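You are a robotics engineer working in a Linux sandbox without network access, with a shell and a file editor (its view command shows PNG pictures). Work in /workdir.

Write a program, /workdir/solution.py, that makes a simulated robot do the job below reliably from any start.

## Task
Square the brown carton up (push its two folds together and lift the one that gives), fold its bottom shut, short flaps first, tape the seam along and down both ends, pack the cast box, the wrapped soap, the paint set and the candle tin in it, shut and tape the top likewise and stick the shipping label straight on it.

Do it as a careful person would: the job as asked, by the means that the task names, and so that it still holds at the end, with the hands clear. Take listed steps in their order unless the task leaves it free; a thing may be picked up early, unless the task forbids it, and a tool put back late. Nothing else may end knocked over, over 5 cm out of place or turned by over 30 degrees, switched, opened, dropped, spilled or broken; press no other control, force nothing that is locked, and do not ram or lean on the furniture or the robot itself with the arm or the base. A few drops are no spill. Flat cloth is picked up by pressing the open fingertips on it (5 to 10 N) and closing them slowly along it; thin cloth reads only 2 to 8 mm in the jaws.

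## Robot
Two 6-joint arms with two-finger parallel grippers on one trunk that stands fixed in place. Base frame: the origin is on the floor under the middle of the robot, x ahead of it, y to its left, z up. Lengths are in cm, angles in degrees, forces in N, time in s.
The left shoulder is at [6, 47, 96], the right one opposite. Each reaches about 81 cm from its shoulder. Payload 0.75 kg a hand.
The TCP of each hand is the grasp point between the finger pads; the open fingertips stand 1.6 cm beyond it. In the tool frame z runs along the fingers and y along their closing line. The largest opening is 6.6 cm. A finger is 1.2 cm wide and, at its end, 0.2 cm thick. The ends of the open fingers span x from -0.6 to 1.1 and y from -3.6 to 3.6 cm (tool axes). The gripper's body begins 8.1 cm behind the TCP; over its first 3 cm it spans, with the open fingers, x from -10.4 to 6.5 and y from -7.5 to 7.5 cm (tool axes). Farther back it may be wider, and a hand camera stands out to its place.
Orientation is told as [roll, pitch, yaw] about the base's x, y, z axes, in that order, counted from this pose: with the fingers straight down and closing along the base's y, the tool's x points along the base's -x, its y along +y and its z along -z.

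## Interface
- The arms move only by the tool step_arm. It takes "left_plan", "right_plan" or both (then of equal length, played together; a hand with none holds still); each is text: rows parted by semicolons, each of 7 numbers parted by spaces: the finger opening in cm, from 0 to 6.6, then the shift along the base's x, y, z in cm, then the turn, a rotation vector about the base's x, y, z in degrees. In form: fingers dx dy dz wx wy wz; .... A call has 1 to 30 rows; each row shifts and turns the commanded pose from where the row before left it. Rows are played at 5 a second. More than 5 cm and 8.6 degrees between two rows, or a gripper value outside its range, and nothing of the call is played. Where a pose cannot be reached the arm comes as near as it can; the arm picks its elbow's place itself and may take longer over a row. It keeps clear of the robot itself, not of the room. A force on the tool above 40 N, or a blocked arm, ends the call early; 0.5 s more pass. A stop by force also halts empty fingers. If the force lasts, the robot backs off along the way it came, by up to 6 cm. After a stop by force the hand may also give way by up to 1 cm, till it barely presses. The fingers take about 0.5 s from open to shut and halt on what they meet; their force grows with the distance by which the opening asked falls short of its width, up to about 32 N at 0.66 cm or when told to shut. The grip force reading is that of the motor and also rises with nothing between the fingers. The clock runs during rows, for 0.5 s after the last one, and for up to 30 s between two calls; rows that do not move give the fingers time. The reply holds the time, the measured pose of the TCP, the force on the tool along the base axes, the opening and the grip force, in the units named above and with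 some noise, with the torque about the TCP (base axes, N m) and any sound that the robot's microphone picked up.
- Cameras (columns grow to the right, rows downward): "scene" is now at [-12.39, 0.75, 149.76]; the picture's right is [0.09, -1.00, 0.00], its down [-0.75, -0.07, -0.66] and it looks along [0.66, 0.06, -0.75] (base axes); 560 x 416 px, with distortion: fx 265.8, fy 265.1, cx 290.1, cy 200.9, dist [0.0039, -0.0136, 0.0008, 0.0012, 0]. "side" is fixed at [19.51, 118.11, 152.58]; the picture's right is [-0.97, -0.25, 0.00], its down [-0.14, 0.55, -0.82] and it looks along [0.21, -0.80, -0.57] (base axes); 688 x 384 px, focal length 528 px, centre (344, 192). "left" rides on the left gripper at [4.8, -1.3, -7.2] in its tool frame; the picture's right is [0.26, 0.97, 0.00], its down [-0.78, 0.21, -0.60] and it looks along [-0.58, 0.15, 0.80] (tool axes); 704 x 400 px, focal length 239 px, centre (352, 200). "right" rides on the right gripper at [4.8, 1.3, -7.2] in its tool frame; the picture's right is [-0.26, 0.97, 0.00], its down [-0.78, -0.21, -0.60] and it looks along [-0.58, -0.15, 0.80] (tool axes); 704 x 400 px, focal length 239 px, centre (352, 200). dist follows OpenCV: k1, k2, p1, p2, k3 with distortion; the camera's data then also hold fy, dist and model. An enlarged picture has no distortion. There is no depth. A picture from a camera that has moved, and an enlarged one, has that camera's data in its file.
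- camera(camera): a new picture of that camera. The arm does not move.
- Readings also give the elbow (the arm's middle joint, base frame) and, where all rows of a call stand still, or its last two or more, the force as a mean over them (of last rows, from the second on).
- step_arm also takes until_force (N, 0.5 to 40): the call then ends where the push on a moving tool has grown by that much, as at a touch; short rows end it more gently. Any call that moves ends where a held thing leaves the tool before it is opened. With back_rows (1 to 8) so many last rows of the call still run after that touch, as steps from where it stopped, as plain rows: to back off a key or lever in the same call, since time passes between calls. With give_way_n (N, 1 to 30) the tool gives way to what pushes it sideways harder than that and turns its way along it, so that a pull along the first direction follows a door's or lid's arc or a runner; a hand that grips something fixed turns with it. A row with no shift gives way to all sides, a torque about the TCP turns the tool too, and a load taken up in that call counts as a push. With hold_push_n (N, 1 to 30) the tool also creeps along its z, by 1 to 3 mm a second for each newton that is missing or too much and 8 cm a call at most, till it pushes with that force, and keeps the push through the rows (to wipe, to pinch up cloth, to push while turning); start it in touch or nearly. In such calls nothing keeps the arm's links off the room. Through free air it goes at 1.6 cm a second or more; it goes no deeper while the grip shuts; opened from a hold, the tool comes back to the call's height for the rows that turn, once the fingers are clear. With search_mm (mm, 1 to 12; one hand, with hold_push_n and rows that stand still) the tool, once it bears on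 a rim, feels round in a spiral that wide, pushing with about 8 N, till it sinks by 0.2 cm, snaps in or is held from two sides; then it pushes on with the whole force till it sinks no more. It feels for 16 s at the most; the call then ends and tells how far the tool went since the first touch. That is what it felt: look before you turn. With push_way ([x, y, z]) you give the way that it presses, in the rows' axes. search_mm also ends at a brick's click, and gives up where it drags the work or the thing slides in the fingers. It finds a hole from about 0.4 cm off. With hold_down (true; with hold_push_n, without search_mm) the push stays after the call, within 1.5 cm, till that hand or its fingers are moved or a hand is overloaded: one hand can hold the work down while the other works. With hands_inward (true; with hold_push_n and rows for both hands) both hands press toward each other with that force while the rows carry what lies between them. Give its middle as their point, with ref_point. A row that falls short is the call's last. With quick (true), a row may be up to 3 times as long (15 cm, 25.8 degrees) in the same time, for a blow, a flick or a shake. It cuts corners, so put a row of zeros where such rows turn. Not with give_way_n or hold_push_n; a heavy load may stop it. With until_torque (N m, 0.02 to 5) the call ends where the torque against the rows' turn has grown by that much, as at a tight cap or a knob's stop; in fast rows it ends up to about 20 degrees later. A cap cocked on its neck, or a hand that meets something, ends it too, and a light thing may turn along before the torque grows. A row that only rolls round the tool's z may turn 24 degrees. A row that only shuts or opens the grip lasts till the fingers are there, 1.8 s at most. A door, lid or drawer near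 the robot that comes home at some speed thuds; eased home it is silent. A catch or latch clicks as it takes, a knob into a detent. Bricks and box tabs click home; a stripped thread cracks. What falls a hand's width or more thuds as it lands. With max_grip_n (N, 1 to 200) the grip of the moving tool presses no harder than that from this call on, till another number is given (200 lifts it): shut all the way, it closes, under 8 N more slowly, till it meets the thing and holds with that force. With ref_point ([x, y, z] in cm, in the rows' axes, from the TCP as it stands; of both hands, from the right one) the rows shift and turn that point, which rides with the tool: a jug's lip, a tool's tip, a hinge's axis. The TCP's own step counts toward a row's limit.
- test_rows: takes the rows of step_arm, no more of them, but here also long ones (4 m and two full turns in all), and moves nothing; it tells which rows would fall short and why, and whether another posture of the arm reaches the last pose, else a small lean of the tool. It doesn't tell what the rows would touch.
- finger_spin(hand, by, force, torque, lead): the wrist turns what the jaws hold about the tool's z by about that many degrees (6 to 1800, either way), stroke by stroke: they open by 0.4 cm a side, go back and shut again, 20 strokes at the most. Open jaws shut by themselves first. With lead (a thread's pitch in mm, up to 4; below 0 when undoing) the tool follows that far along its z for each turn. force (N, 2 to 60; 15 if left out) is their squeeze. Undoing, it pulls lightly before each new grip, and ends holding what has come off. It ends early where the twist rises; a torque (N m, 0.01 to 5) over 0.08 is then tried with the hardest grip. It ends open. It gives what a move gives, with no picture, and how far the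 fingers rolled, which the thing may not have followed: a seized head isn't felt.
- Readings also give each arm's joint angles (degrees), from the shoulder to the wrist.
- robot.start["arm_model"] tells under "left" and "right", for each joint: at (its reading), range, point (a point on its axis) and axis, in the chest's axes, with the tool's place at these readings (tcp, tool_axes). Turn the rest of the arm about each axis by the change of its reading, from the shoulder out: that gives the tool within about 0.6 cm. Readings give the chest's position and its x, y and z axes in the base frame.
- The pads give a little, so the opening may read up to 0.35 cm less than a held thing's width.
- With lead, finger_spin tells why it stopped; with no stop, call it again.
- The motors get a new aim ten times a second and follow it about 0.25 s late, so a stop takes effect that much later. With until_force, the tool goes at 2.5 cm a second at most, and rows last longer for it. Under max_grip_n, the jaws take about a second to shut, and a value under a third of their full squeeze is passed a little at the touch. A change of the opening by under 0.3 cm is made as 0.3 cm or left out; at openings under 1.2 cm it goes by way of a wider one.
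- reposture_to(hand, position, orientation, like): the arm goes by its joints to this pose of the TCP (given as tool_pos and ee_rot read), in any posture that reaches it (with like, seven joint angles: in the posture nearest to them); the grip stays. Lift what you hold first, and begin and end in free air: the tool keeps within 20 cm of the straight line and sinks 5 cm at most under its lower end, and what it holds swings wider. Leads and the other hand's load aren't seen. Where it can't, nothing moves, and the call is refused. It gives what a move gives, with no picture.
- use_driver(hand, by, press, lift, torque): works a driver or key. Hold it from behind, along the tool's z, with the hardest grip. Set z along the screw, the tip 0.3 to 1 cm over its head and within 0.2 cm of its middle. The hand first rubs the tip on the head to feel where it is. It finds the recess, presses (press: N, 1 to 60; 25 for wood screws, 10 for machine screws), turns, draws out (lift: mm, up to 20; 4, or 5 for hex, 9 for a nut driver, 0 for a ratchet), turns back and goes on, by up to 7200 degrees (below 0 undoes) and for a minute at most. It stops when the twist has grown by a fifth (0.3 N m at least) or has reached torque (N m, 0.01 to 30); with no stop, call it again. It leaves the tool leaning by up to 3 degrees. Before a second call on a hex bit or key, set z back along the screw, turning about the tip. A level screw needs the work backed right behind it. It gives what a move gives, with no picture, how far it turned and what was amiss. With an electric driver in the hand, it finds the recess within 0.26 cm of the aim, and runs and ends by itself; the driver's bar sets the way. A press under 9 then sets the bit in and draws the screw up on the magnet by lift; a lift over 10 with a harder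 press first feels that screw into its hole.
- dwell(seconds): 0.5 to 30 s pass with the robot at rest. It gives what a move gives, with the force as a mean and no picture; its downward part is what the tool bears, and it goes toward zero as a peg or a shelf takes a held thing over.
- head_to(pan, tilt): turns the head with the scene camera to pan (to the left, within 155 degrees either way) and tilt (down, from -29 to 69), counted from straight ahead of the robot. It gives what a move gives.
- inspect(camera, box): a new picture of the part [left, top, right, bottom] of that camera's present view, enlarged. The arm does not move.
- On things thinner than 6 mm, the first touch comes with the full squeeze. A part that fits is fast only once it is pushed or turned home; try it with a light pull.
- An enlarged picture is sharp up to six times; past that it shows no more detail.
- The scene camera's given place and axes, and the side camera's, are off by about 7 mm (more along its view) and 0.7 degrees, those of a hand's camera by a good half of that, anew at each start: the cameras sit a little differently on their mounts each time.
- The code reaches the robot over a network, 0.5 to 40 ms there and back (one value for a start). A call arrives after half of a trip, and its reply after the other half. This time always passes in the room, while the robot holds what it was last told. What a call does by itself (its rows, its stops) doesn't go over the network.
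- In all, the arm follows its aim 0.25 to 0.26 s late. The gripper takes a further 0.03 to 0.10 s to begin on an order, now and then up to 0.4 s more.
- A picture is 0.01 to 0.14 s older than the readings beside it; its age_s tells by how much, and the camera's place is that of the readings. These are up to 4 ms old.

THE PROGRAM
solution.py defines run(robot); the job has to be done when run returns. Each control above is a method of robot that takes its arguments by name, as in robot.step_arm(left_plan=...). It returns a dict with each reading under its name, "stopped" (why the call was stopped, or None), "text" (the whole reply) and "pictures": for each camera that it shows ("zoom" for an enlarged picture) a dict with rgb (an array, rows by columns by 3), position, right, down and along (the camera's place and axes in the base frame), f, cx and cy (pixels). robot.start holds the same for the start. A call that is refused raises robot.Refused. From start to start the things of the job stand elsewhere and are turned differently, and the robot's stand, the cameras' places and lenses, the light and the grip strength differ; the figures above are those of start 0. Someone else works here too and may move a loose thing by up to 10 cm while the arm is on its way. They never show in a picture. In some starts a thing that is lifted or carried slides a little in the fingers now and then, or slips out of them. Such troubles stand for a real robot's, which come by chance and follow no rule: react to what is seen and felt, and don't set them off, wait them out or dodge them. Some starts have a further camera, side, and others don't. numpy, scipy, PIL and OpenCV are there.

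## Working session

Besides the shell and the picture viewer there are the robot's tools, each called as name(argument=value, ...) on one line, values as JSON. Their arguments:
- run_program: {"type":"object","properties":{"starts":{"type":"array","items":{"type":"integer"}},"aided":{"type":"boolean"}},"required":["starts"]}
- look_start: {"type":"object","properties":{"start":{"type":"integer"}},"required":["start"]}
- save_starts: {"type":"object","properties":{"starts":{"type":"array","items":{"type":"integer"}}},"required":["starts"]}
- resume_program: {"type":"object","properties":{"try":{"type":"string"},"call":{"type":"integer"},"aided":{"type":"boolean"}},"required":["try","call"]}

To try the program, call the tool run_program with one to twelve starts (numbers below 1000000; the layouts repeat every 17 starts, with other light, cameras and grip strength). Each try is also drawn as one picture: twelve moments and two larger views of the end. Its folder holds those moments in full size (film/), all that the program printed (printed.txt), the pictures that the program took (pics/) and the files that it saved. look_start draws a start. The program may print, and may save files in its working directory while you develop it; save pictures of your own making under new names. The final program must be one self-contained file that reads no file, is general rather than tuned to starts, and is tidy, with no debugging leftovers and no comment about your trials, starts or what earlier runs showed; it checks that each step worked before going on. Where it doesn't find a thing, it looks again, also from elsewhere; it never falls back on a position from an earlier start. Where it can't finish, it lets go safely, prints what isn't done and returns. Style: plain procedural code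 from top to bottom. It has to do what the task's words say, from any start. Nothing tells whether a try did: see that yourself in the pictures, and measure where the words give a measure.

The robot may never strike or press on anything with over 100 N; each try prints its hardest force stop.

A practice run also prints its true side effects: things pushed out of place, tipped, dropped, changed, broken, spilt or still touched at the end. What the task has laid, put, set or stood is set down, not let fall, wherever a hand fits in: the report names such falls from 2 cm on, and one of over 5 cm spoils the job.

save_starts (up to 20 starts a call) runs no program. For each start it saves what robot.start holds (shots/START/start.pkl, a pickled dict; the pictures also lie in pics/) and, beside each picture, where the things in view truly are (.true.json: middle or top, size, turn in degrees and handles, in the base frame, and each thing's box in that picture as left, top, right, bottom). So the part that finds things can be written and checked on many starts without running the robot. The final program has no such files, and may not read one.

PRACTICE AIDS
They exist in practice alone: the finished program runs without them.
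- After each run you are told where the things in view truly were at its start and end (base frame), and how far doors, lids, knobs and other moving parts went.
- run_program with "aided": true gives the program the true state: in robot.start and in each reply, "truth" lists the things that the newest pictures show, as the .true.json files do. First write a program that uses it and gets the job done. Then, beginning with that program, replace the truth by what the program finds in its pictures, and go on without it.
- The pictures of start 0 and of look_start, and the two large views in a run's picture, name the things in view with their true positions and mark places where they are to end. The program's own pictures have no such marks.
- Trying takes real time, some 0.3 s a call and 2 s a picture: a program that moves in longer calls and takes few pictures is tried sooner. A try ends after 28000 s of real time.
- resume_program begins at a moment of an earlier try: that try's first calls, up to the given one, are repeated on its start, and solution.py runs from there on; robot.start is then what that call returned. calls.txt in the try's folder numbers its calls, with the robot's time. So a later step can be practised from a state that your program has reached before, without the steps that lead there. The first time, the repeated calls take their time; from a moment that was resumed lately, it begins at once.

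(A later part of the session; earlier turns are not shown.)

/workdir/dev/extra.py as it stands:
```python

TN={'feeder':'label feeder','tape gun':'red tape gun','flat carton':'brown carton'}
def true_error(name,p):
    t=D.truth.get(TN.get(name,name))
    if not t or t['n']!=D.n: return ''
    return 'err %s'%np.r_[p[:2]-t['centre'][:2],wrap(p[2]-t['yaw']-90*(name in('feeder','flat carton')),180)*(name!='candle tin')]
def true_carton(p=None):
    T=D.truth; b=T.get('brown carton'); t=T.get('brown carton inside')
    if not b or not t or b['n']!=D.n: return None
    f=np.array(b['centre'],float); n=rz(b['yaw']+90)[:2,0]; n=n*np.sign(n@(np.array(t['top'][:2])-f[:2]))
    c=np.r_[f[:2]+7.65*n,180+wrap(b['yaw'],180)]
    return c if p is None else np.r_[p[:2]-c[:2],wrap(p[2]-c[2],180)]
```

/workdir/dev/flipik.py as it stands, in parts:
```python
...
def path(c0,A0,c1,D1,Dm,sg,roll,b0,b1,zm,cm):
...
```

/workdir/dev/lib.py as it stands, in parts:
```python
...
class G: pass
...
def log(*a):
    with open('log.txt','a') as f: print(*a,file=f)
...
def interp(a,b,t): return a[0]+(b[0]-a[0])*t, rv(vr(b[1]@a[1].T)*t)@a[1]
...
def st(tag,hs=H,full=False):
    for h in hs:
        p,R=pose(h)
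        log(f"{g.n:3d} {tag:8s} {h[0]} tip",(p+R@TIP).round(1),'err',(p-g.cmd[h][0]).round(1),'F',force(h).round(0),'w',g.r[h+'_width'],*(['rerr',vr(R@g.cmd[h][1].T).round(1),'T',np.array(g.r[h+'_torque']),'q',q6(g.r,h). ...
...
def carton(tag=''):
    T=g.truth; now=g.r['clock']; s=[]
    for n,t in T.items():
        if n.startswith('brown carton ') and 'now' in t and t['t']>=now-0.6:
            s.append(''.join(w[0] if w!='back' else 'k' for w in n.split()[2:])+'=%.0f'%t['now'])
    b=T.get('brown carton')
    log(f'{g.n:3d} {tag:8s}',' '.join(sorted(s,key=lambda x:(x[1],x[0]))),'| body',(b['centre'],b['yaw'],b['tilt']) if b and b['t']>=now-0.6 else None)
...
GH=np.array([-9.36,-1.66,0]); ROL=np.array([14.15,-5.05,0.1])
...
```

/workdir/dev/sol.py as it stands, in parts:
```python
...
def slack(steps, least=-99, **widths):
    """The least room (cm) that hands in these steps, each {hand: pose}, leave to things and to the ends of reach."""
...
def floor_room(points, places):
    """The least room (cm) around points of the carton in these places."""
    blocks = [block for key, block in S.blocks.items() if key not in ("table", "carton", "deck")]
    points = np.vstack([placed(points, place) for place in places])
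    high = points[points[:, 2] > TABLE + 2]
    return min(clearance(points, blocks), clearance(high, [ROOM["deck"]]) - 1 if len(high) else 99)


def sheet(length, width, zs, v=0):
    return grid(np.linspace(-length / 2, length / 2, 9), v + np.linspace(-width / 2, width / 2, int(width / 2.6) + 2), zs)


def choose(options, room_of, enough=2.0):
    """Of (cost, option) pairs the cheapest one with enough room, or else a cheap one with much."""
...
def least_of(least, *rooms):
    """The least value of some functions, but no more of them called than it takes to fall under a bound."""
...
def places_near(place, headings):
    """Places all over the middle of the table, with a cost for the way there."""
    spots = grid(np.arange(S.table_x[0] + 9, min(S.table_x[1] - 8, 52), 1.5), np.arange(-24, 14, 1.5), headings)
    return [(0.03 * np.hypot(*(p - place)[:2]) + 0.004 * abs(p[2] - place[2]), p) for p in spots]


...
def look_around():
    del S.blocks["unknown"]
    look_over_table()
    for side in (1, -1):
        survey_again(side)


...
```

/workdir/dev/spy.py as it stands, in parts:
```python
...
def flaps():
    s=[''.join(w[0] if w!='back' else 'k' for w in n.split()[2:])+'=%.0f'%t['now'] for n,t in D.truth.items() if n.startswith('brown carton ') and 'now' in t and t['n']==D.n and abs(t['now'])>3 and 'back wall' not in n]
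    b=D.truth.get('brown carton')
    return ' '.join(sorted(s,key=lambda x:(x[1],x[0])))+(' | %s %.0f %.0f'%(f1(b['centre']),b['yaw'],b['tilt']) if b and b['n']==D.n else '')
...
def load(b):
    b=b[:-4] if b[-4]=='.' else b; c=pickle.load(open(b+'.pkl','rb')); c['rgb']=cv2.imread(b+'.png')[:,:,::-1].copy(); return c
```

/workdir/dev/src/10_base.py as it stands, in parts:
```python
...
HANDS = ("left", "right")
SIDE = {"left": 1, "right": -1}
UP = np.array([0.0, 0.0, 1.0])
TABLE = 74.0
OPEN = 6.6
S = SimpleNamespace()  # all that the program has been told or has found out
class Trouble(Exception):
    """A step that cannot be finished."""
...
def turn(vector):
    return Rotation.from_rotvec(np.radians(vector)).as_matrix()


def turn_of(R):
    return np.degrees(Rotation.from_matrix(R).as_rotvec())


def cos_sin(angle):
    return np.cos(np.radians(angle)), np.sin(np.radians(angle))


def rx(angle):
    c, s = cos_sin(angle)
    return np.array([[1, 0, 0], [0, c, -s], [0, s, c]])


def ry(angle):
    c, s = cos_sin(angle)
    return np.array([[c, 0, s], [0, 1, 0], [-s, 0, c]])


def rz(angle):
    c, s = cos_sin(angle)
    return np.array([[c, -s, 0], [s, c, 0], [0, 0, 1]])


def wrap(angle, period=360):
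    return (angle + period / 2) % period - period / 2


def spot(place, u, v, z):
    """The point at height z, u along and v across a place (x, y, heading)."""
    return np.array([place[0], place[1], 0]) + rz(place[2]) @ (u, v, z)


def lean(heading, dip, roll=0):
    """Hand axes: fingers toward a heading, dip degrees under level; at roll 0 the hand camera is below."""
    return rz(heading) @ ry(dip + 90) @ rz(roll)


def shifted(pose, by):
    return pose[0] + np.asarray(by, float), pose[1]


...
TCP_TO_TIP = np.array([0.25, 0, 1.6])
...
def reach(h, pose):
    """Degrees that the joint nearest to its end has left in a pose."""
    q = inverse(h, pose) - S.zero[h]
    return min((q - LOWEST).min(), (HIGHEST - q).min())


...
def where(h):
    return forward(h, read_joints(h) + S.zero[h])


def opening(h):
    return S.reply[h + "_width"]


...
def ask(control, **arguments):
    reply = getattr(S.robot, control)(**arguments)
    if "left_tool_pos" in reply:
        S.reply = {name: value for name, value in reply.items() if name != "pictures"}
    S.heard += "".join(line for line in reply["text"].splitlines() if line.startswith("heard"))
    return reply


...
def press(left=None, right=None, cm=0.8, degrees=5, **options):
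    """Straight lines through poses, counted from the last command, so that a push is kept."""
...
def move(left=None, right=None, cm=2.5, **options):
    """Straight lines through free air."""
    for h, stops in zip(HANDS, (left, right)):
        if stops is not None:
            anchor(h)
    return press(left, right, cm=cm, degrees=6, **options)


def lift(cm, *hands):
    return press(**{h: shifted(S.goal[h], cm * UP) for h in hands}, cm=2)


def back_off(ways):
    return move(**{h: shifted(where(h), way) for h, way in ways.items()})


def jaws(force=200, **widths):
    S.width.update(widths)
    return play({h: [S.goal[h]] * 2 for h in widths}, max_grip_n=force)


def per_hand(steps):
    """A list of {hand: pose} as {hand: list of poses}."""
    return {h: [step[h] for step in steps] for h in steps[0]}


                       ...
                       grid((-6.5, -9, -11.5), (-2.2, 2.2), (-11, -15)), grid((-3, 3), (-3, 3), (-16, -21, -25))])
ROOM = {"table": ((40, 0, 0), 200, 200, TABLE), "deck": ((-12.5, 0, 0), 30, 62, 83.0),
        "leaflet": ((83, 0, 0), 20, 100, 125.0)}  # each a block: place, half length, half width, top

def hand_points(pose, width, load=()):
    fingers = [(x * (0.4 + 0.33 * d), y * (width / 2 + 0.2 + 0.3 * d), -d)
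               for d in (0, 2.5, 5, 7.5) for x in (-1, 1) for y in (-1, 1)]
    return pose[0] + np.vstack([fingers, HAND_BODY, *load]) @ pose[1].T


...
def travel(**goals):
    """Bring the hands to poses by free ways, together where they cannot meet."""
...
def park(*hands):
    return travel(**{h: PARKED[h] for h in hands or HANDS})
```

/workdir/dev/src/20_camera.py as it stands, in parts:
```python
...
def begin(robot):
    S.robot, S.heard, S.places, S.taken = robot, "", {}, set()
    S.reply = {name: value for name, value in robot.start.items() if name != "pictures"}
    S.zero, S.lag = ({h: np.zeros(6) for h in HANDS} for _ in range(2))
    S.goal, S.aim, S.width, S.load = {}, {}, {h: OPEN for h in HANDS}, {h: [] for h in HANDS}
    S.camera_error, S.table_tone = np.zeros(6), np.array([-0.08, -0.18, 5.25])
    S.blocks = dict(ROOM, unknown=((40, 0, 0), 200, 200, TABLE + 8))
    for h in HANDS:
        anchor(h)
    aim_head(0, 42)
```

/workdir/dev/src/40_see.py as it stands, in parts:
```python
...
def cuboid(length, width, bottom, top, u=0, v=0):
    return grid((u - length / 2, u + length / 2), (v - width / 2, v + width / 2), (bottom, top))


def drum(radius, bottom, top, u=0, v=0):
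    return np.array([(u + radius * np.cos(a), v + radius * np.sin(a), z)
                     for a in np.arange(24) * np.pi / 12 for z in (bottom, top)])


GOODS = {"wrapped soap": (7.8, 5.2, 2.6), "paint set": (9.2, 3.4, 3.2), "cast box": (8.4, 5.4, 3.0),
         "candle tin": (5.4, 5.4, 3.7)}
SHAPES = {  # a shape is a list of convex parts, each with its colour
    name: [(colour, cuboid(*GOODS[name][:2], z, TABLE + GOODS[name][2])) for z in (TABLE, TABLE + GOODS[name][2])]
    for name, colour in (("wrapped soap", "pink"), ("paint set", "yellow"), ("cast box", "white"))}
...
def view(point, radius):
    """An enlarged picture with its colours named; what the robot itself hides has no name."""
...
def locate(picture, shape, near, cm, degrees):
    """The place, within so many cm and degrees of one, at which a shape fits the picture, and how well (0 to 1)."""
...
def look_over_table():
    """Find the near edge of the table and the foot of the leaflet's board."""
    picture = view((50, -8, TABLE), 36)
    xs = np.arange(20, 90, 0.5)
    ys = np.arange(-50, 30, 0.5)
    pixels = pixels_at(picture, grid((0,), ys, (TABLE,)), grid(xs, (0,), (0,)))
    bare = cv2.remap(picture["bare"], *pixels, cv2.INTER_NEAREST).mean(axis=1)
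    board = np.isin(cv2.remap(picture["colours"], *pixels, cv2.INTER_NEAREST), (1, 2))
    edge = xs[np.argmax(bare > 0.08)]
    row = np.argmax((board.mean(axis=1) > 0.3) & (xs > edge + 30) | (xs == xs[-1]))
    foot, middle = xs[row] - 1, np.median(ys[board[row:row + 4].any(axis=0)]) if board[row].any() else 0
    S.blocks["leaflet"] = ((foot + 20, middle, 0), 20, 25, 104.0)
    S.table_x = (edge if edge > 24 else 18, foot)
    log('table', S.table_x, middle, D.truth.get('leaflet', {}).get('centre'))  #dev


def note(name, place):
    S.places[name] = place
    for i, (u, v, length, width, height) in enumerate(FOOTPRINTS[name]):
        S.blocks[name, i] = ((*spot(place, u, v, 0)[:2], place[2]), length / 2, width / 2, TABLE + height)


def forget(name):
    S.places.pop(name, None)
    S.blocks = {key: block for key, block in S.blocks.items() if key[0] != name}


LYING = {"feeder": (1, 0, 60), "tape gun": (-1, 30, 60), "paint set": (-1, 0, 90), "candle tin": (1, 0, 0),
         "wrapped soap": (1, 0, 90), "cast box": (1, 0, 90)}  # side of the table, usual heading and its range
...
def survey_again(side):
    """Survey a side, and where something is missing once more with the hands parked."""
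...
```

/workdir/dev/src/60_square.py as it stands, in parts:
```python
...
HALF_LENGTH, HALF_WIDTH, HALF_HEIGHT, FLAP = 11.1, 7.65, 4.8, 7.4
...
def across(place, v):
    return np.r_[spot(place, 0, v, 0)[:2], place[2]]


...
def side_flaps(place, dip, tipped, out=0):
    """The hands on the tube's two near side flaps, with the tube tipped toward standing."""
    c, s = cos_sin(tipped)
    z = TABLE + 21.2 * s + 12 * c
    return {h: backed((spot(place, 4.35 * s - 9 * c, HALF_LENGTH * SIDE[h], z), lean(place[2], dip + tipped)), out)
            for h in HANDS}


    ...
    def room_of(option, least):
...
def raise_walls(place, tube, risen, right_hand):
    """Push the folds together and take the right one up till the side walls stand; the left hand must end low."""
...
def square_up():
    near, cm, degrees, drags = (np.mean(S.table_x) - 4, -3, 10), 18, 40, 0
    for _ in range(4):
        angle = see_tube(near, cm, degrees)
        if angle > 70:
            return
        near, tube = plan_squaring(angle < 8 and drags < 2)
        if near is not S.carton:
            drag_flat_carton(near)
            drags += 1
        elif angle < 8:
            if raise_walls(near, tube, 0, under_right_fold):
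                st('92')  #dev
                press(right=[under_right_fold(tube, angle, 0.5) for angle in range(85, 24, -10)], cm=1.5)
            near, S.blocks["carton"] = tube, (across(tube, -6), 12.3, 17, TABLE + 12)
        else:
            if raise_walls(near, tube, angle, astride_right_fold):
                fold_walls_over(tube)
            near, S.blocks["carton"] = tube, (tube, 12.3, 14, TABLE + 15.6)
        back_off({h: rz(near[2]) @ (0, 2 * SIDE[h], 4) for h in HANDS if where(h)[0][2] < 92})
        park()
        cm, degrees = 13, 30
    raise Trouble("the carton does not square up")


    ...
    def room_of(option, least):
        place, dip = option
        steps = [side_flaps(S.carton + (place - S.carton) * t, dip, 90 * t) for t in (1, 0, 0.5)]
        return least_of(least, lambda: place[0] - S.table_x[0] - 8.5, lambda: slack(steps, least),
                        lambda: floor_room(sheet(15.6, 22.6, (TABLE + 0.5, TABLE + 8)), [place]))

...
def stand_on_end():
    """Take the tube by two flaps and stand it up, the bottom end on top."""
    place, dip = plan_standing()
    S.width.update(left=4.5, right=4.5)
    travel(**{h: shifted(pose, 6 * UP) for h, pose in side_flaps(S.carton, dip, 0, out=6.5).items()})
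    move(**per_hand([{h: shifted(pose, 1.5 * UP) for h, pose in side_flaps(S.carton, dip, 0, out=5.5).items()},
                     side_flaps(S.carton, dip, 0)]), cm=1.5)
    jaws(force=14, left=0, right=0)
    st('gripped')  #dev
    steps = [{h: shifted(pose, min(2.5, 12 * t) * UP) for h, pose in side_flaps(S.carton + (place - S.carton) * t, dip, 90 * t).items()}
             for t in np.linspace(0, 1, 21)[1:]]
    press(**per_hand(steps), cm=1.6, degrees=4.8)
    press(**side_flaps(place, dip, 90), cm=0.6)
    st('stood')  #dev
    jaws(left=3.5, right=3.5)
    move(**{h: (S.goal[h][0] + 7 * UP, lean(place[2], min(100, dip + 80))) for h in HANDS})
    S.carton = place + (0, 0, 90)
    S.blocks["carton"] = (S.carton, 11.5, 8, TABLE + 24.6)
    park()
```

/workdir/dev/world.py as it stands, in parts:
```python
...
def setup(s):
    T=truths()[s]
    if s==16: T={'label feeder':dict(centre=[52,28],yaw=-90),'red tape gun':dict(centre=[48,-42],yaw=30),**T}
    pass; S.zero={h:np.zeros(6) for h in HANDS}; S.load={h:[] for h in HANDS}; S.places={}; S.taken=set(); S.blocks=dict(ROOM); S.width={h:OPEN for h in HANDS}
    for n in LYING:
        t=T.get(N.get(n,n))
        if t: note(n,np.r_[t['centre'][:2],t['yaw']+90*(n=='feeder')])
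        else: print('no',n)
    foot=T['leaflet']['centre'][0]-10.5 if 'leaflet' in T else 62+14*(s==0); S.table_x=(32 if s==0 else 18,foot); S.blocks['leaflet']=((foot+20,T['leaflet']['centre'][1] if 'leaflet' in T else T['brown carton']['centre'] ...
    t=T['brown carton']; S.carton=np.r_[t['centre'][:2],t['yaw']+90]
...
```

```bash
cd /workdir && python3 - <<'EOF'
import re
p='dev/src/40_see.py'; s=open(p).read()
s=s.replace('''    S.blocks["leaflet"] = ((foot + 20, middle, 0), 20, 25, 104.0)
''','''    for i, top in enumerate((80, 86, 92, 101)):
        S.blocks["leaflet", i] = ((foot + 20 + 3.8 * i, middle, 0), 20, 25, top)
''')
open(p,'w').write(s)
p='dev/src/10_base.py'; s=open(p).read()
s=s.replace('''"deck": ((-12.5, 0, 0), 30, 62, 83.0),
        "leaflet": ((83, 0, 0), 20, 100, 125.0)}  # each a block: place, half length, half width, top''','''"deck": ((-12.5, 0, 0), 30, 62, 83.0),
        "mast": ((-22, 0, 0), 5, 5, 150.0)}  # each a block: place, half length, half width, top''')
open(p,'w').write(s)
p='dev/src/20_camera.py'; s=open(p).read()
s=s.replace('''unknown=((40, 0, 0), 200, 200, TABLE + 8))''','''unknown=((40, 0, 0), 200, 200, TABLE + 8), behind=((83, 0, 0), 20, 100, 125.0))''')
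open(p,'w').write(s)
p='dev/src/99.py'; s=open(p).read()
s=s.replace('del S.blocks["unknown"]','del S.blocks["unknown"], S.blocks["behind"]')
open(p,'w').write(s)
p='dev/world.py'; s=open(p).read()
s=s.replace('''S.blocks['leaflet']=((foot+20,T['leaflet']['centre'][1] if 'leaflet' in T else T['brown carton']['centre'][1]-5,0),20,25,104.)''','''S.blocks.update({('leaflet',i):((foot+20+3.8*i,T['leaflet']['centre'][1] if 'leaflet' in T else T['brown carton']['centre'][1]-5,0),20,25,top) for i,top in enumerate((80,86,92,101))})''')
open(p,'w').write(s)
p='dev/src/60_square.py'; s=open(p).read()
s=s.replace('''    press(**side_flaps(place, dip, 90), cm=0.6)''','''    press(**{h: shifted(pose, 1.2 * UP) for h, pose in side_flaps(place, dip, 90).items()}, cm=0.6)''')
s=s.replace('''min(2.5, 12 * t)''','''min(3.2, 12 * t)''')
s=s.replace('''    S.carton = place + (0, 0, 90)
    S.blocks["carton"] = (S.carton, 11.5, 8, TABLE + 24.6)
    park()''','''    note_carton(place + (0, 0, 90), hinge=BOTTOM_UP, short=0, left=0, right=0)
    park()''')
s=s.replace('''            if raise_walls(near, tube, 0, under_right_fold):''','''            drags = 2
            if raise_walls(near, tube, 0, under_right_fold):''')
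open(p,'w').write(s)
EOF
cat > dev/src/70_flaps.py <<'EOF'
# ---------------------------------------------------------------- the standing carton
# Its place has u toward the robot and v to the right. Flap angles count inward from upright.
BOTTOM_UP, UPRIGHT = 90.85, 83.4  # heights of the short flaps' hinges
STANDING = sheet(22.6, 15.6, (TABLE + 0.5, TABLE + 9.5))


def carton_shape():
    shape = [("brown", cuboid(22.4, 15.5, TABLE, S.flaps["hinge"] + 0.45))]
    for name, axis, side in (("short", 0, 1), ("short", 0, -1), ("left", 1, -1), ("right", 1, 1)):
        c, s = cos_sin(S.flaps[name])
        if c > 0.3:
            corners = np.array([(side * ((11.15, 7.7)[axis] - r * s), w * (7.4, 11.0)[axis], S.flaps["hinge"] + 0.35 * axis + r * c)
                                for r in (-2, FLAP) for w in (-1, 1)])
            shape.append(("brown", corners[:, (axis, 1 - axis, 2)]))
    return shape


def note_carton(place=None, **flaps):
    S.flaps.update(flaps)
    S.carton = S.carton if place is None else np.array(place, float)
    corners = np.vstack([corners for _, corners in carton_shape()])
    low, high = corners.min(axis=0), corners.max(axis=0)
    S.blocks["carton"] = (across(S.carton, (low[1] + high[1]) / 2), 11.3, (high[1] - low[1]) / 2, high[2])


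def find_carton(cm, degrees):
    place, fit = locate(view(spot(S.carton, 0, 0, TABLE + 9), 17 + cm), carton_shape(), S.carton, cm, degrees)
    log('  carton', place, true_carton(place), '%.2f' % fit, flaps())  #dev
    return place, fit


def see_carton():
    """Look for the carton with the hands out of the way, first where it should be."""
    park()
    for cm, degrees, enough in ((3, 8, 0.9), (14, 45, 0.9), (20, 90, 0.78)):
        place, fit = find_carton(cm, degrees)
        if fit > enough:
            return note_carton(place)
    raise Trouble("the carton does not stand as it should")


def moved(a, b):
    return np.hypot(*(a - b)[:2]) > 1.3 or abs(wrap(a[2] - b[2], 180)) > 5


def come_to_carton(poses_at):
    """Bring the hands to poses at the carton and look again from there, as it may have been moved meanwhile."""
    before = S.carton
    travel(**poses_at(before))
    if moved(find_carton(11, 15)[0], before):
        see_carton()
        travel(**poses_at(S.carton))


def raised(poses, cm):
    return {h: shifted(pose, cm * UP) for h, pose in poses.items()}


def pinching(place):
    return {"right": (spot(place, 0, HALF_WIDTH, S.flaps["hinge"] + 4.2), lean(place[2] + 180, 90))}


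def way_room(place, least):
    """The room for sliding the carton to a place by its right flap."""
    way = np.linspace(S.carton, place, 6)
    return least_of(least, lambda: place[0] - S.table_x[0] - 7, lambda: floor_room(STANDING, way[2:]) + 0.5,
                    lambda: slack([pinching(p) for p in way[2::3]], least))


def slide_carton(place, meanwhile=None):
    """Slide the carton to a place by its right flap."""
    S.width["right"] = OPEN
    come_to_carton(lambda p: raised(pinching(p), 7))
    move(**pinching(S.carton), cm=1.5)
    jaws(right=0)
    st('pinched', 'right')  #dev
    press(**per_hand([pinching(p) for p in np.linspace(S.carton, place, 9)[1:]]), cm=1.2, degrees=4)
    note_carton(place)
    if meanwhile:
        meanwhile()
    jaws(right=4)
    lift(6, "right")
    see_carton()


def bring_carton(room_of, headings):
    """Slide the carton to a place where some work has room, unless it has where it stands."""
    for _ in range(3):
        options = [(0, S.carton)] + [(0.7 + 0.3 * cost, place) for cost, place in places_near(S.carton, headings)]
        place, _ = choose(options, lambda place, least: least_of(
            least, lambda: room_of(place, least), lambda: way_room(place, least)))
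        if not moved(place, S.carton):
            return
        slide_carton(place)


# ---------------------------------------------------------------- folding the flaps
def at_short_flaps(place, angle, reach_out=3.4):
    """Open hands astride the end walls, the inner fingers on the short flaps."""
    c, s = cos_sin(angle)
    radius = np.interp(angle, (60, 130), (5.5, 4.5))
    return {h: (spot(place, side * (HALF_LENGTH - radius * s + reach_out), 1.5 * side, S.flaps["hinge"] + radius * c),
                lean(place[2] + 90 * side, 76)) for h, side in SIDE.items()}


def over_long_flap(angle):
    """Distance from the seam and height of a fingertip on a long flap."""
    c, s = cos_sin(angle)
    gap = 0.2 + 0.85 * abs(cos_sin(angle - 45)[1])
    return HALF_WIDTH - 6 * s + gap * c, S.flaps["hinge"] + 0.35 + 6 * c + gap * s


def at_long_flap(place, h, angle):
    v, z = over_long_flap(angle)
    return spot(place, 0, -SIDE[h] * v, z), lean(place[2] + 90 * SIDE[h], 45)


def holding_seam(place, angle):
    """The left hand at the near end, one finger on the left flap; when that is shut the other is on the right one."""
    v, z = over_long_flap(angle)
    return spot(place, 7.5, 1.6 - v, z), lean(place[2] + 180, 55)


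def folding_room(place, least):
    steps = [{h: at_long_flap(place, h, angle) for h in HANDS} for angle in (105, 40, -25)]
    steps += [at_short_flaps(place, angle) for angle in (-20, 130)] + [{"left": holding_seam(place, a)} for a in (20, 105)]
    return slack(steps, least - 0.5) + 0.5


def crease_short_flaps():
    """Fold both short flaps in and pinch them against the end walls, so that they stay down."""
    S.width.update(left=OPEN, right=OPEN)
    come_to_carton(lambda place: raised(at_short_flaps(place, -20), 6))
    move(**at_short_flaps(S.carton, -20), cm=1.5)
    press(**per_hand([at_short_flaps(S.carton, angle) for angle in range(-10, 131, 10)]), cm=1.1)
    st('130')  #dev
    for width, reach_out in ((4.5, 2.6), (2.6, 2.8), (1, 3.0)):
        S.width.update(left=width, right=width)
        press(**raised(at_short_flaps(S.carton, 130, reach_out), -0.5), cm=0.2, max_grip_n=20)
    ask("dwell", seconds=3)
    st('creased')  #dev
    S.width.update(left=OPEN, right=OPEN)
    press(**raised(at_short_flaps(S.carton, 130, 1.8), -0.3), cm=0.3, max_grip_n=200)
    move(**raised(at_short_flaps(S.carton, 130, 1.8), 14), cm=1.8)
    note_carton(short=95)


def fold_long_flaps():
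    """Fold both long flaps and leave the left hand on the seam; tells whether they have come down."""
    first = min(-25, S.flaps["left"] - 20)
    S.width.update(left=OPEN, right=OPEN)

    def outside(place):
        return {h: shifted(at_long_flap(place, h, angle), rz(place[2]) @ (0, -2.5 * SIDE[h], 1))
                for h, angle in zip(HANDS, (first, -25))}

    come_to_carton(outside)
    move(left=at_long_flap(S.carton, "left", first), right=at_long_flap(S.carton, "right", -25), cm=1.2)
    angles = np.arange(first, 106, 10)
    press(*[[at_long_flap(S.carton, h, max(angle, -25) if h == "right" else angle) for angle in angles] for h in HANDS], cm=1.1)
    press(*[at_long_flap(S.carton, h, 108) for h in HANDS])
    st('long', pos=True)  #dev
    if max(where(h)[0][2] for h in HANDS) > S.flaps["hinge"] + 1.8:
        press(*[[at_long_flap(S.carton, h, angle) for angle in range(90, -1, -15)] for h in HANDS], cm=1.5)
        lift(6, *HANDS)
        note_carton(left=30, right=30)
        return False
    press(left=[at_long_flap(S.carton, "left", angle) for angle in range(90, -1, -10)], cm=1.3)
    S.width["left"] = 3.2
    move(left=[shifted(S.goal["left"], rz(S.carton[2]) @ (2, -3, 5)), shifted(holding_seam(S.carton, 10), 5 * UP),
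               holding_seam(S.carton, 10)])
    press(left=[holding_seam(S.carton, angle) for angle in range(20, 111, 10)], cm=1)
    move(right=shifted(where("right"), rz(S.carton[2]) @ (0, 5, 7)), cm=1.5)
    note_carton(left=90, right=90)
    st('held', 'left', pos=True)  #dev
    return True


def fold_shut():
    for _ in range(2):
        crease_short_flaps()
        if fold_long_flaps():
            return
        see_carton()
    raise Trouble("the flaps do not fold shut")


EOF
cat > dev/src/80_tape.py <<'EOF'
# ---------------------------------------------------------------- taping
# In the gun's own frame x runs from the handle to the roller and z along the roller. Lifted by its
# handle, the gun swings between the fingers till the handle's end rests on the hand.
ROLLER, GRIP = np.array([14.15, -5.05, 0.1]), np.array([-5.3, -1.72, -1.4])
GUN_IN_HAND = rx(180) @ ry(48)
GUN_UPRIGHT = np.array([[0, -1, 0], [0, 0, 1], [-1, 0, 0]])
GUN = np.vstack([drum(5.45, -2.6, 2.6, 3.8, 0.75)[::3], cuboid(3, 5.5, -2.8, 2.8, 14, -3.6), cuboid(2, 2.2, -1.7, 1.7, -14.4, -1.72)])
HELD_GUN = (GUN - GRIP) @ GUN_IN_HAND.T - TCP_TO_TIP
# The stroke: the roller's u and its height over the seam, then the gun's forward lean, sideways tilt and swing.
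BEFORE_FAR_END = [(-16, 2, 0, 0, 0), (-14.5, -4.9, -10, 0, 0)]
UP_FAR_END = [(-8.5, -4.9, -10, 0, 0), (-8.5, -1.4, -10, 0, 0)]
ONTO_SEAM = [(-10, 0.1, -10, -3, 0), (-11, 1.2, -8, -8, 0), (-10, 1.1, 0, -12, 0), (-8, 0.2, 5, -12, 0), (-4, 0.2, 10, -12, 0)]
ALONG_SEAM = [(8.5, 0.2, 32, -12, 0)]
ROUND_NEAR_EDGE = [(11, 0.6, 45, -10, 3), (12.5, 0.6, 55, -6, 5), (13.5, 0.3, 75, 0, 5)]
DOWN_NEAR_END = [(9, 0.3, 75, 0, 5), (9, -2.6, 75, 0, 5)]
TEAR_OFF = [(14, -2.4, 72, 0, 5), (15, 0.6, 50, 0, 5), (15, 6, 40, 0, 0)]


def with_gun(place, stops, v=0):
    poses = []
    for u, height, forward_lean, tilt, swing in stops:
        axes = rz(place[2] + swing) @ rx(tilt) @ ry(forward_lean) @ GUN_UPRIGHT
        R = axes @ GUN_IN_HAND.T
        poses.append((spot(place, u, v, S.flaps["hinge"] + 0.55 + height) + axes @ (GRIP - ROLLER) + R @ TCP_TO_TIP, R))
    return poses


def pinning(place):
    return spot(place, -3, -5.3, S.flaps["hinge"] + 1.2), lean(place[2] + 90, 45)


def taping_room(place, least):
    far = with_gun(place, BEFORE_FAR_END)
    return least_of(least, lambda: slack([{"left": pinning(place)}] + [{"right": pose} for pose in far], least),
                    lambda: slack([{"right": pose} for pose in with_gun(place, ALONG_SEAM + DOWN_NEAR_END)], least - 1) + 1,
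                    lambda: floor_room(hand_points(far[1], 2, [HELD_GUN]), [(0, 0, 0)]))


def on_gun_handle(place):
    poses = [(spot(place, GRIP[0] + 0.3, GRIP[1], TABLE + 0.45), lean(place[2] + 180 + twist, 90)) for twist in (0, 3, 6, 9)]
    return next((pose for pose in poses if reach("right", pose) > 5), poses[-1])


def take_gun():
    for _ in range(3):
        S.width["right"] = OPEN
        come_to("tape gun", lambda place: {"right": shifted(on_gun_handle(place), 9 * UP)})
        S.gun_rest = S.places["tape gun"]
        if move(right=shifted(on_gun_handle(S.gun_rest), 5 * UP)) and move(right=on_gun_handle(S.gun_rest), cm=1):
            jaws(right=0)
            st('gun', 'right')  #dev
            if 1.6 < opening("right") < 2.8 and lift(22, "right") and opening("right") > 1.6:
                S.load["right"] = [HELD_GUN]
                forget("tape gun")
                gun_report('lifted')  #dev
                return
        jaws(right=OPEN)
        back_off({"right": 8 * UP})
        park("right")
    raise Trouble("I cannot take the tape gun")


def put_gun_back():
    rest = on_gun_handle(S.gun_rest)
    travel(right=shifted(rest, 22 * UP))
    press(right=shifted(rest, 0.5 * UP), cm=1.6)
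    jaws(right=OPEN)
    S.load["right"] = []
    move(right=shifted(rest, 9 * UP))
    note("tape gun", S.gun_rest)


def stroke(stops, v=0, cm=0.6):
    """Draw the gun through some stops; tells whether tape was heard coming off the roll."""
    S.heard = ""
    for stop in stops[:-1]:  #dev
        press(right=with_gun(S.carton, [stop], v), cm=cm, degrees=3)  #dev
        gun_report(str(stop))  #dev
    stops = stops[-1:]  #dev
    press(right=with_gun(S.carton, stops, v), cm=cm, degrees=3)
    gun_report(str(stops[-1]))  #dev
    return "rip" in S.heard


def tape_seam():
    """With the left hand on the shut flaps, tape up the far end, along the seam and down the near end."""
    take_gun()
    travel(right=with_gun(S.carton, BEFORE_FAR_END)[0])
    gun_report('up')  #dev
    move(right=with_gun(S.carton, BEFORE_FAR_END)[1], cm=1.5)
    gun_report('pre')  #dev
    stroke(UP_FAR_END)
    stroke(ONTO_SEAM)
    lift(4, "left")
    S.width["left"] = OPEN
    move(left=(spot(S.carton, 4, -14, S.flaps["hinge"] + 7), lean(S.carton[2] + 110, 42)))
    stroke(ALONG_SEAM, cm=0.9)
    move(left=[shifted(pinning(S.carton), 4 * UP), shifted(pinning(S.carton), 0.8 * UP)], cm=1.8)
    press(left=shifted(pinning(S.carton), -1.8 * UP), cm=0.7)
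    st('pinned', 'left')  #dev
    stroke(ROUND_NEAR_EDGE)
    stroke(DOWN_NEAR_END, cm=0.4)
    stroke(TEAR_OFF, cm=0.8)
    lift(6, "left")
    park("left")
    put_gun_back()
    see_carton()


EOF
cat >> dev/src/40_see.py <<'EOF'
def look_again(name):
    """Find a thing anew, first near its last place; tells whether it has been moved."""
    before = S.places[name]
    for cm, degrees in ((2, 8), (12, 40)):
        place, fit = locate(view(spot(before, 0, 0, TABLE + 2), 7 + cm + 8 * (name == "tape gun")), SHAPES[name], before, cm, degrees)
        log('  again', name, place, true_error(name, place), '%.2f' % fit)  #dev
        if fit > 0.7:
            note(name, place)
            return
    park(*[h for h in HANDS if h not in S.busy])
    survey_again(LYING[name][0])


def come_to(name, poses_at):
    """Bring a hand to a pose at a thing; it is looked at before and after, as it may be moved meanwhile."""
    look_again(name)
    travel(**poses_at(S.places[name]))


EOF
cat >> dev/extra.py <<'EOF'
def true_gun(guess):
    t=D.truth['red tape gun']; c=np.array(t['centre'],float); hd=np.array(t['handles'][0],float)-c
    def f(w):
        R=turn(w)@guess; A=np.abs(R[2])@[15.35,6.25,2.9]
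        return np.r_[(R@GH-hd)/0.06,(np.degrees(np.arccos(np.clip(R[2,2],-1,1)))-t['tilt'])/0.4,(A-(t['foot_top_z'][1]-t['foot_top_z'][0])/2)/0.15,w/30]
    return c,turn(least_squares(f,np.zeros(3)).x)@guess
def gun_report(tag,h='right'):
    if D.truth.get('red tape gun',{}).get('n')!=D.n: return log(tag,S.heard[-40:])
    p,R=where(h); G=R@GUN_IN_HAND; c,Rg=true_gun(G); C=true_carton(); C=S.carton if C is None else C; o=spot(C,0,0,S.flaps['hinge']+.55); Rc=rz(C[2])
    kin=p-R@TCP_TO_TIP+G@(ROLLER-GRIP); true=c+Rg@ROLLER; f=lambda v,d=1:'('+','.join('%.*f'%(d,x) for x in v)+')'
    log(tag.replace(' ',''),'true',f((true-o)@Rc),'-kin',f((true-kin)@Rc),'dR',f(turn_of(G.T@Rg),0),'T%.2f'%(np.array(S.reply[h+'_torque'])@Rc)[1],'C',f(C-S.carton),''.join(w[0] for w in S.heard.replace('heard','').replace(':',' ').split())[-12:])
EOF
grep -n "^GH" dev/lib.py >> /dev/stdout; grep "^GH" dev/lib.py >> dev/extra.py
sed -i 's/S.robot, S.heard, S.places, S.taken = robot, "", {}, set()/S.robot, S.heard, S.places, S.taken, S.flaps, S.busy = robot, "", {}, set(), {}, set()/' dev/src/20_camera.py
cat > dev/src/99.py <<'EOF'
def look_around():
    del S.blocks["unknown"], S.blocks["behind"]
    look_over_table()
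    for side in (1, -1):
        survey_again(side)


def closing_room(place, least):
    return least_of(least, lambda: folding_room(place, least), lambda: taping_room(place, least))


def place_for_closing():
    see_carton()
    bring_carton(closing_room, range(145, 176, 5))


STEPS = [("cal", calibrate), ("look", look_around), ("square", square_up), ("stand", stand_on_end), ("place", place_for_closing),
         ("fold", fold_shut), ("tape", tape_seam)]
EOF
./build final; cat > /tmp/p2.py <<'EOF'
import sys; sys.path.insert(0,'/workdir/dev')
from world import *
for s in range(17):
  setup(s); S.carton=np.array([33+8*(s==0),-4-8*(s in(10,15)),100.]); out=[]
  for hinge in (BOTTOM_UP,UPRIGHT):
    S.flaps=dict(hinge=hinge,short=0,left=0,right=0); t=time.time()
    if hinge==UPRIGHT:
        for n in GOODS: forget(n)
    p,r=sol.choose([(0.3*c,p) for c,p in places_near(S.carton,range(145,176,5))],lambda p,l:least_of(l,lambda:closing_room(p,l),lambda:way_room(p,l)))
    out+=[p,'room %.1f (f%.1f t%.1f w%.1f) %.1fs'%(r,folding_room(p,-99),taping_room(p,-99),way_room(p,-99),time.time()-t)]
  print(s,*out)
EOF
python3 /tmp/p2.py
```

```text
final 1214 lines
0 [ 41.   -4.5 150. ] room -3.2 (f-3.2 t-2.6 w2.0) 3.8s [ 41.   -4.5 155. ] room 1.3 (f1.4 t1.3 w2.0) 3.0s
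1 [ 37.5  -7.5 155. ] room 2.0 (f2.1 t4.7 w2.3) 1.3s [ 34.5  -4.5 160. ] room 1.3 (f1.7 t1.3 w2.4) 7.5s
2 [ 34.5  -4.5 160. ] room 2.0 (f2.2 t3.7 w2.4) 0.2s [ 34.5  -4.5 160. ] room 1.3 (f1.7 t1.3 w2.4) 6.3s
3 [ 34.5 -12.  155. ] room 2.0 (f2.1 t3.1 w2.1) 2.4s [ 34.5  -6.  160. ] room 1.3 (f2.0 t1.3 w1.3) 5.3s
4 [ 34.5  -4.5 160. ] room 2.0 (f2.2 t3.7 w2.4) 0.1s [ 34.5  -4.5 160. ] room 1.3 (f1.7 t1.3 w2.4) 5.3s
5 [ 34.5  -4.5 160. ] room 2.0 (f2.2 t3.7 w2.4) 0.1s [ 34.5  -4.5 160. ] room 1.3 (f1.7 t1.3 w2.4) 5.2s
6 [ 34.5  -6.  160. ] room 2.0 (f2.4 t4.8 w2.4) 0.2s [ 34.5  -4.5 160. ] room 1.3 (f1.7 t1.3 w2.4) 5.2s
7 [ 34.5  -4.5 160. ] room 2.0 (f2.2 t3.7 w2.4) 0.1s [ 34.5  -4.5 160. ] room 1.3 (f1.7 t1.3 w2.4) 5.4s
8 [ 34.5  -4.5 160. ] room 2.0 (f2.2 t3.7 w2.4) 0.1s [ 34.5  -4.5 160. ] room 1.3 (f1.7 t1.3 w2.4) 5.8s
9 [ 34.5  -4.5 160. ] room 2.0 (f2.2 t3.7 w2.4) 0.1s [ 34.5  -4.5 160. ] room 1.3 (f1.7 t1.3 w2.4) 5.9s
10 [ 34.5 -13.5 170. ] room 1.6 (f2.0 t4.0 w1.6) 8.4s [ 34.5 -12.  155. ] room 1.3 (f2.2 t1.3 w2.5) 7.3s
11 [ 34.5  -4.5 160. ] room 2.0 (f2.2 t3.7 w2.4) 0.2s [ 34.5  -4.5 160. ] room 1.3 (f1.7 t1.3 w2.4) 8.4s
12 [ 34.5  -4.5 160. ] room 2.0 (f2.2 t3.7 w2.4) 0.2s [ 34.5  -4.5 160. ] room 1.3 (f1.7 t1.3 w2.4) 7.2s
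13 [ 34.5  -4.5 160. ] room 2.0 (f2.2 t3.7 w2.4) 0.2s [ 34.5  -4.5 160. ] room 1.3 (f1.7 t1.3 w2.4) 5.6s
14 [ 34.5  -4.5 160. ] room 2.0 (f2.2 t3.7 w2.4) 0.1s [ 34.5  -4.5 160. ] room 1.3 (f1.7 t1.3 w2.4) 5.6s
15 [ 34.5 -12.  155. ] room 2.0 (f2.1 t3.1 w2.5) 0.1s [ 34.5 -12.  155. ] room 1.3 (f2.2 t1.3 w2.5) 5.5s
16 [ 34.5  -4.5 160. ] room 2.0 (f2.2 t3.7 w2.4) 0.1s [ 34.5  -4.5 160. ] room 1.3 (f1.7 t1.3 w2.4) 5.6s
```

```bash
cd /workdir && sed -i 's/for _ in range(4):\n        angle = see_tube/X/' dev/src/60_square.py && ./build
```

```text
(no output)
```

run_program(starts=[147,138,140,148], aided=true)

```text
start 147: the program ran to its end; ended at 335 s after 146 calls; force stops 1, the hardest at 40 N; side effects: none; picture: runs/073_start147/film.png
truly, at the start (base frame, cm): brown carton middle [36.7, 6.3, 74.2], turned -86.0 degrees; cast box middle [25.5, 25.1, 75.5], turned -113.0 degrees; brown carton inside top [32.5, 6.0, 81.8], turned -86.0 degrees; wrapped soap middle [35.7, 46.4, 75.3], turned -97.0 degrees; paint set middle [23.5, -31.2, 75.6], turned -77.0 degrees; candle tin middle [42.9, 34.3, 75.8], turned 36.0 degrees; shipping label middle [55.2, 29.6, 81.5], turned -72.0 degrees; brown carton front bottom flap middle [28.1, 5.6, 74.2], turned to 0.0 degrees (shut 90.0, open 0.0); brown carton left bottom flap middle [28.2, 9.2, 74.8], turned to 0.0 degrees (shut 90.0, open 0.0); brown carton back bottom flap middle [29.2, -9.3, 75.1], turned to 0.0 degrees (shut 90.0, open 0.0); brown carton left wall middle [36.4, 9.8, 74.8], turned to 2.0 degrees (shut 90.0, open 0.0); brown carton back wall middle [37.8, -8.6, 75.1], turned to 178.0 degrees (shut 90.0, open 0.0); brown carton front top flap middle [45.3, 7.0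, 74.2], turned to 0.0 degrees (shut 90.0, open 0.0); brown carton left top flap middle [44.6, 10.5, 74.8], turned to 0.0 degrees (shut 90.0, open 0.0); brown carton back top flap middle [46.4, -8.0, 75.1], turned to 0.0 degrees (shut 90.0, open 0.0); label feeder middle [57.6, 30.4, 77.7], turned -72.0 degrees
truly, at the end (base frame, cm): brown carton middle [37.4, 13.1, 86.4], turned -65.0 degrees; cast box middle [25.5, 25.1, 75.5], turned -113.0 degrees; brown carton inside top [44.4, 16.4, 90.6], turned -65.0 degrees; wrapped soap middle [35.7, 46.4, 75.3], turned -97.0 degrees; paint set middle [23.5, -31.2, 75.6], turned -77.0 degrees; candle tin middle [42.9, 34.3, 75.8], turned 36.0 degrees; shipping label middle [55.2, 29.6, 81.5], turned -72.0 degrees; brown carton left wall middle [39.7, 26.6, 86.4], turned to 90.4 degrees (shut 90.0, open 0.0); brown carton left bottom flap middle [41.3, 23.1, 90.3], turned to 97.5 degrees (shut 90.0, open 0.0); red tape gun middle [43.4, -38.8, 76.9], turned 24.0 degrees; candle jar middle [36.0, -80.5, 77.0], turned -90.0 degrees; brown carton left top flap middle [39.7, 26.6, 78.2], turned to -0.0 degrees (shut 90.0, open 0.0); candle jar middle [45.5, -80.5, 77.0], turned -90.0 degrees
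truly, parts that move: brown carton front bottom flap turns from 90 (shut) to 0 (open) degrees: 0 at the start, -0.6 to 90.9 on the way, 53.6 at the end; brown carton left bottom flap turns from 90 (shut) to 0 (open) degrees: 0 at the start, -3.2 to 167 on the way, 97.5 at the end; brown carton back bottom flap turns from 90 (shut) to 0 (open) degrees: 0 at the start, -1 to 90.7 on the way, 41.5 at the end; brown carton left wall turns from 90 (shut) to 0 (open) degrees: 2 at the start, 2 to 135 on the way, 90.4 at the end; brown carton back wall turns from 90 (shut) to 0 (open) degrees: 178 at the start, 45 to 178 on the way, 89.6 at the end; brown carton front top flap turns from 90 (shut) to 0 (open) degrees: 0 at the start, -0.8 to 1.1 on the way, -0.1 at the end; brown carton left top flap turns from 90 (shut) to 0 (open) degrees: 0 at the start, 0 to 0 on the way, -0 at the end; brown carton back top flap turns from 90 (shut) to 0 (open) degrees: 0 at the start, 0 to 1.6 on the way, 0.9 at the end

start 138: the program ran to its end; ended at 100 s after 58 calls; force stops 3, the hardest at 57 N; side effects: none; picture: runs/073_start138/film.png
truly, at the start (base frame, cm): brown carton middle [36.4, 4.0, 74.2], turned -102.0 degrees; cast box middle [34.3, 25.6, 75.5], turned 50.0 degrees; brown carton inside top [32.3, 4.8, 81.8], turned -102.0 degrees; wrapped soap middle [29.3, 37.9, 75.3], turned -9.0 degrees; paint set middle [22.9, -32.3, 75.6], turned -76.0 degrees; candle tin middle [47.3, 42.6, 75.8], turned 169.0 degrees; shipping label middle [51.3, 21.5, 81.5], turned -95.0 degrees; label feeder middle [53.9, 21.3, 77.7], turned -95.0 degrees; brown carton back bottom flap middle [24.8, -8.9, 75.1], turned to 0.0 degrees (shut 90.0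, open 0.0); brown carton front bottom flap middle [28.0, 5.8, 74.2], turned to 0.0 degrees (shut 90.0, open 0.0); brown carton back wall middle [33.2, -10.7, 75.1], turned to 178.0 degrees (shut 90.0, open 0.0); brown carton left bottom flap middle [29.1, 9.1, 74.8], turned to 0.0 degrees (shut 90.0, open 0.0); brown carton left wall middle [37.2, 7.4, 74.8], turned to 2.0 degrees (shut 90.0, open 0.0); brown carton back top flap middle [41.7, -12.5, 75.1], turned to 0.0 degrees (shut 90.0, open 0.0); brown carton front top flap middle [44.8, 2.1, 74.2], turned to 0.0 degrees (shut 90.0, open 0.0); brown carton left top flap middle [45.2, 5.6, 74.8], turned to 0.0 degrees (shut 90.0, open 0.0)
truly, at the end (base frame, cm): brown carton middle [36.6, 1.2, 74.2], turned -107.0 degrees; cast box middle [34.3, 25.6, 75.5], turned 50.0 degrees; brown carton inside top [32.6, 2.4, 81.8], turned -107.0 degrees; wrapped soap middle [29.3, 37.9, 75.3], turned -9.0 degrees; paint set middle [22.9, -32.3, 75.6], turned -76.0 degrees; candle tin middle [47.3, 42.6, 75.8], turned 169.0 degrees; shipping label middle [51.3, 21.5, 81.5], turned -95.0 degrees; red tape gun middle [42.1, -38.9, 76.9], turned 43.0 degrees; candle jar middle [36.0, -85.5, 77.0], turned -90.0 degrees
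truly, parts that move: brown carton back bottom flap turns from 90 (shut) to 0 (open) degrees: 0 at the start, 0 to 0 on the way, 0 at the end; brown carton front bottom flap turns from 90 (shut) to 0 (open) degrees: 0 at the start, 0 to 0 on the way, -0 at the end; brown carton back wall turns from 90 (shut) to 0 (open) degrees: 178 at the start, 178 to 178 on the way, 178 at the end; brown carton left bottom flap turns from 90 (shut) to 0 (open) degrees: 0 at the start, 0 to 0 on the way, 0 at the end; brown carton left wall turns from 90 (shut) to 0 (open) degrees: 2 at the start, 2 to 2 on the way, 2 at the end; brown carton back top flap turns from 90 (shut) to 0 (open) degrees: 0 at the start, 0 to 0 on the way, 0 at the end; brown carton front top flap turns from 90 (shut) to 0 (open) degrees: 0 at the start, 0 to 0 on the way, 0 at the end; brown carton left top flap turns from 90 (shut) to 0 (open) degrees: 0 at the start, 0 to 0 on the way, 0 at the end

start 140: the program ran to its end; ended at 104 s after 59 calls; force stops 3, the hardest at 49 N; side effects: none; picture: runs/073_start140/film.png
truly, at the start (base frame, cm): brown carton middle [40.8, 7.9, 74.2], turned -90.0 degrees; cast box middle [24.0, 23.3, 75.5], turned 106.0 degrees; brown carton inside top [36.6, 7.9, 81.8], turned -90.0 degrees; wrapped soap middle [35.8, 27.4, 75.3], turned 7.0 degrees; paint set middle [23.6, -24.6, 75.6], turned -79.0 degrees; candle tin middle [38.9, 36.7, 75.8], turned 101.0 degrees; shipping label middle [52.5, 25.0, 81.5], turned -91.0 degrees; brown carton back bottom flap middle [32.2, -7.1, 75.1], turned to 0.0 degrees (shut 90.0, open 0.0); brown carton back wall middle [40.9, -7.0, 75.1], turned to 178.0 degrees (shut 90.0, open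 0.0); label feeder middle [55.1, 25.0, 77.7], turned -91.0 degrees; brown carton front bottom flap middle [32.1, 7.9, 74.2], turned to 0.0 degrees (shut 90.0, open 0.0); brown carton back top flap middle [49.5, -7.0, 75.1], turned to 0.0 degrees (shut 90.0, open 0.0); brown carton left bottom flap middle [32.5, 11.4, 74.8], turned to 0.0 degrees (shut 90.0, open 0.0); brown carton left wall middle [40.7, 11.5, 74.8], turned to 2.0 degrees (shut 90.0, open 0.0); brown carton front top flap middle [49.4, 8.0, 74.2], turned to 0.0 degrees (shut 90.0, open 0.0); brown carton left top flap middle [49.0, 11.5, 74.8], turned to 0.0 degrees (shut 90.0, open 0.0)
truly, at the end (base frame, cm): brown carton middle [32.8, 7.4, 74.2], turned -96.0 degrees; cast box middle [23.6, 24.0, 75.5], turned 100.0 degrees; brown carton inside top [28.6, 7.9, 81.8], turned -96.0 degrees; wrapped soap middle [35.8, 27.4, 75.3], turned 7.0 degrees; paint set middle [23.5, -24.6, 75.6], turned -79.0 degrees; candle tin middle [38.9, 36.7, 75.8], turned 101.0 degrees; shipping label middle [52.5, 25.0, 81.5], turned -91.0 degrees; candle jar middle [36.0, -80.5, 77.0], turned -90.0 degrees; red tape gun middle [42.9, -31.3, 76.9], turned 36.0 degrees; candle jar middle [45.5, -80.5, 77.0], turned -90.0 degrees
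truly, parts that move: brown carton back bottom flap turns from 90 (shut) to 0 (open) degrees: 0 at the start, 0 to 0 on the way, 0 at the end; brown carton back wall turns from 90 (shut) to 0 (open) degrees: 178 at the start, 178 to 178 on the way, 178 at the end; brown carton front bottom flap turns from 90 (shut) to 0 (open) degrees: 0 at the start, 0 to 0 on the way, 0 at the end; brown carton back top flap turns from 90 (shut) to 0 (open) degrees: 0 at the start, 0 to 0 on the way, 0 at the end; brown carton left bottom flap turns from 90 (shut) to 0 (open) degrees: 0 at the start, 0 to 0 on the way, 0 at the end; brown carton left wall turns from 90 (shut) to 0 (open) degrees: 2 at the start, 2 to 2 on the way, 2 at the end; brown carton front top flap turns from 90 (shut) to 0 (open) degrees: 0 at the start, 0 to 0 on the way, 0 at the end; brown carton left top flap turns from 90 (shut) to 0 (open) degrees: 0 at the start, 0 to 0 on the way, 0 at the end

start 148: the program ran to its end; ended at 127 s after 66 calls; force stops 3, the hardest at 50 N; side effects: none; picture: runs/073_start148/film.png
truly, at the start (base frame, cm): brown carton middle [35.4, -4.7, 74.2], turned -70.0 degrees; cast box middle [30.7, 17.3, 75.5], turned 102.0 degrees; brown carton inside top [31.4, -6.2, 81.8], turned -70.0 degrees; wrapped soap middle [39.7, 15.3, 75.3], turned -71.0 degrees; paint set middle [27.2, -38.6, 75.6], turned -92.0 degrees; candle tin middle [54.2, 14.5, 75.8], turned -126.0 degrees; shipping label middle [37.6, 32.4, 81.5], turned -91.0 degrees; label feeder middle [40.2, 32.3, 77.7], turned -91.0 degrees; brown carton left top flap middle [41.9, 1.4, 74.8], turned to 0.0 degrees (shut 90.0, open 0.0); brown carton back bottom flap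 middle [32.4, -21.8, 75.1], turned to 0.0 degrees (shut 90.0, open 0.0); brown carton back wall middle [40.5, -18.8, 75.1], turned to 178.0 degrees (shut 90.0, open 0.0); brown carton front bottom flap middle [27.3, -7.7, 74.2], turned to 0.0 degrees (shut 90.0, open 0.0); brown carton left bottom flap middle [26.4, -4.3, 74.8], turned to 0.0 degrees (shut 90.0, open 0.0); brown carton left wall middle [34.2, -1.4, 74.8], turned to 2.0 degrees (shut 90.0, open 0.0); brown carton front top flap middle [43.5, -1.8, 74.2], turned to 0.0 degrees (shut 90.0, open 0.0); brown carton back top flap middle [48.6, -15.9, 75.1], turned to 0.0 degrees (shut 90.0, open 0.0)
truly, at the end (base frame, cm): brown carton middle [40.2, 1.6, 75.7], turned -61.0 degrees; cast box middle [30.0, 19.8, 75.5], turned 106.0 degrees; brown carton inside top [37.0, -1.4, 83.3], turned -61.0 degrees; wrapped soap middle [40.0, 15.2, 75.3], turned -71.0 degrees; paint set middle [27.2, -38.6, 75.6], turned -92.0 degrees; candle tin middle [54.2, 14.5, 75.8], turned -126.0 degrees; shipping label middle [37.6, 32.4, 81.5], turned -91.0 degrees; label feeder middle [40.2, 32.3, 77.7], turned -91.0 degrees; red tape gun middle [49.5, -47.4, 76.9], turned 17.0 degrees
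truly, parts that move: brown carton left top flap turns from 90 (shut) to 0 (open) degrees: 0 at the start, 0 to 0 on the way, 0 at the end; brown carton back bottom flap turns from 90 (shut) to 0 (open) degrees: 0 at the start, 0 to 0.1 on the way, 0.1 at the end; brown carton back wall turns from 90 (shut) to 0 (open) degrees: 178 at the start, 86.3 to 178 on the way, 149 at the end; brown carton front bottom flap turns from 90 (shut) to 0 (open) degrees: 0 at the start, 0 to 1.2 on the way, 1.1 at the end; brown carton left bottom flap turns from 90 (shut) to 0 (open) degrees: 0 at the start, -0.2 to 0 on the way, -0.1 at the end; brown carton left wall turns from 90 (shut) to 0 (open) degrees: 2 at the start, 2 to 93.7 on the way, 31 at the end; brown carton front top flap turns from 90 (shut) to 0 (open) degrees: 0 at the start, 0 to 4.8 on the way, 1.2 at the end; brown carton back top flap turns from 90 (shut) to 0 (open) degrees: 0 at the start, 0 to 0 on the way, 0 at the end
```

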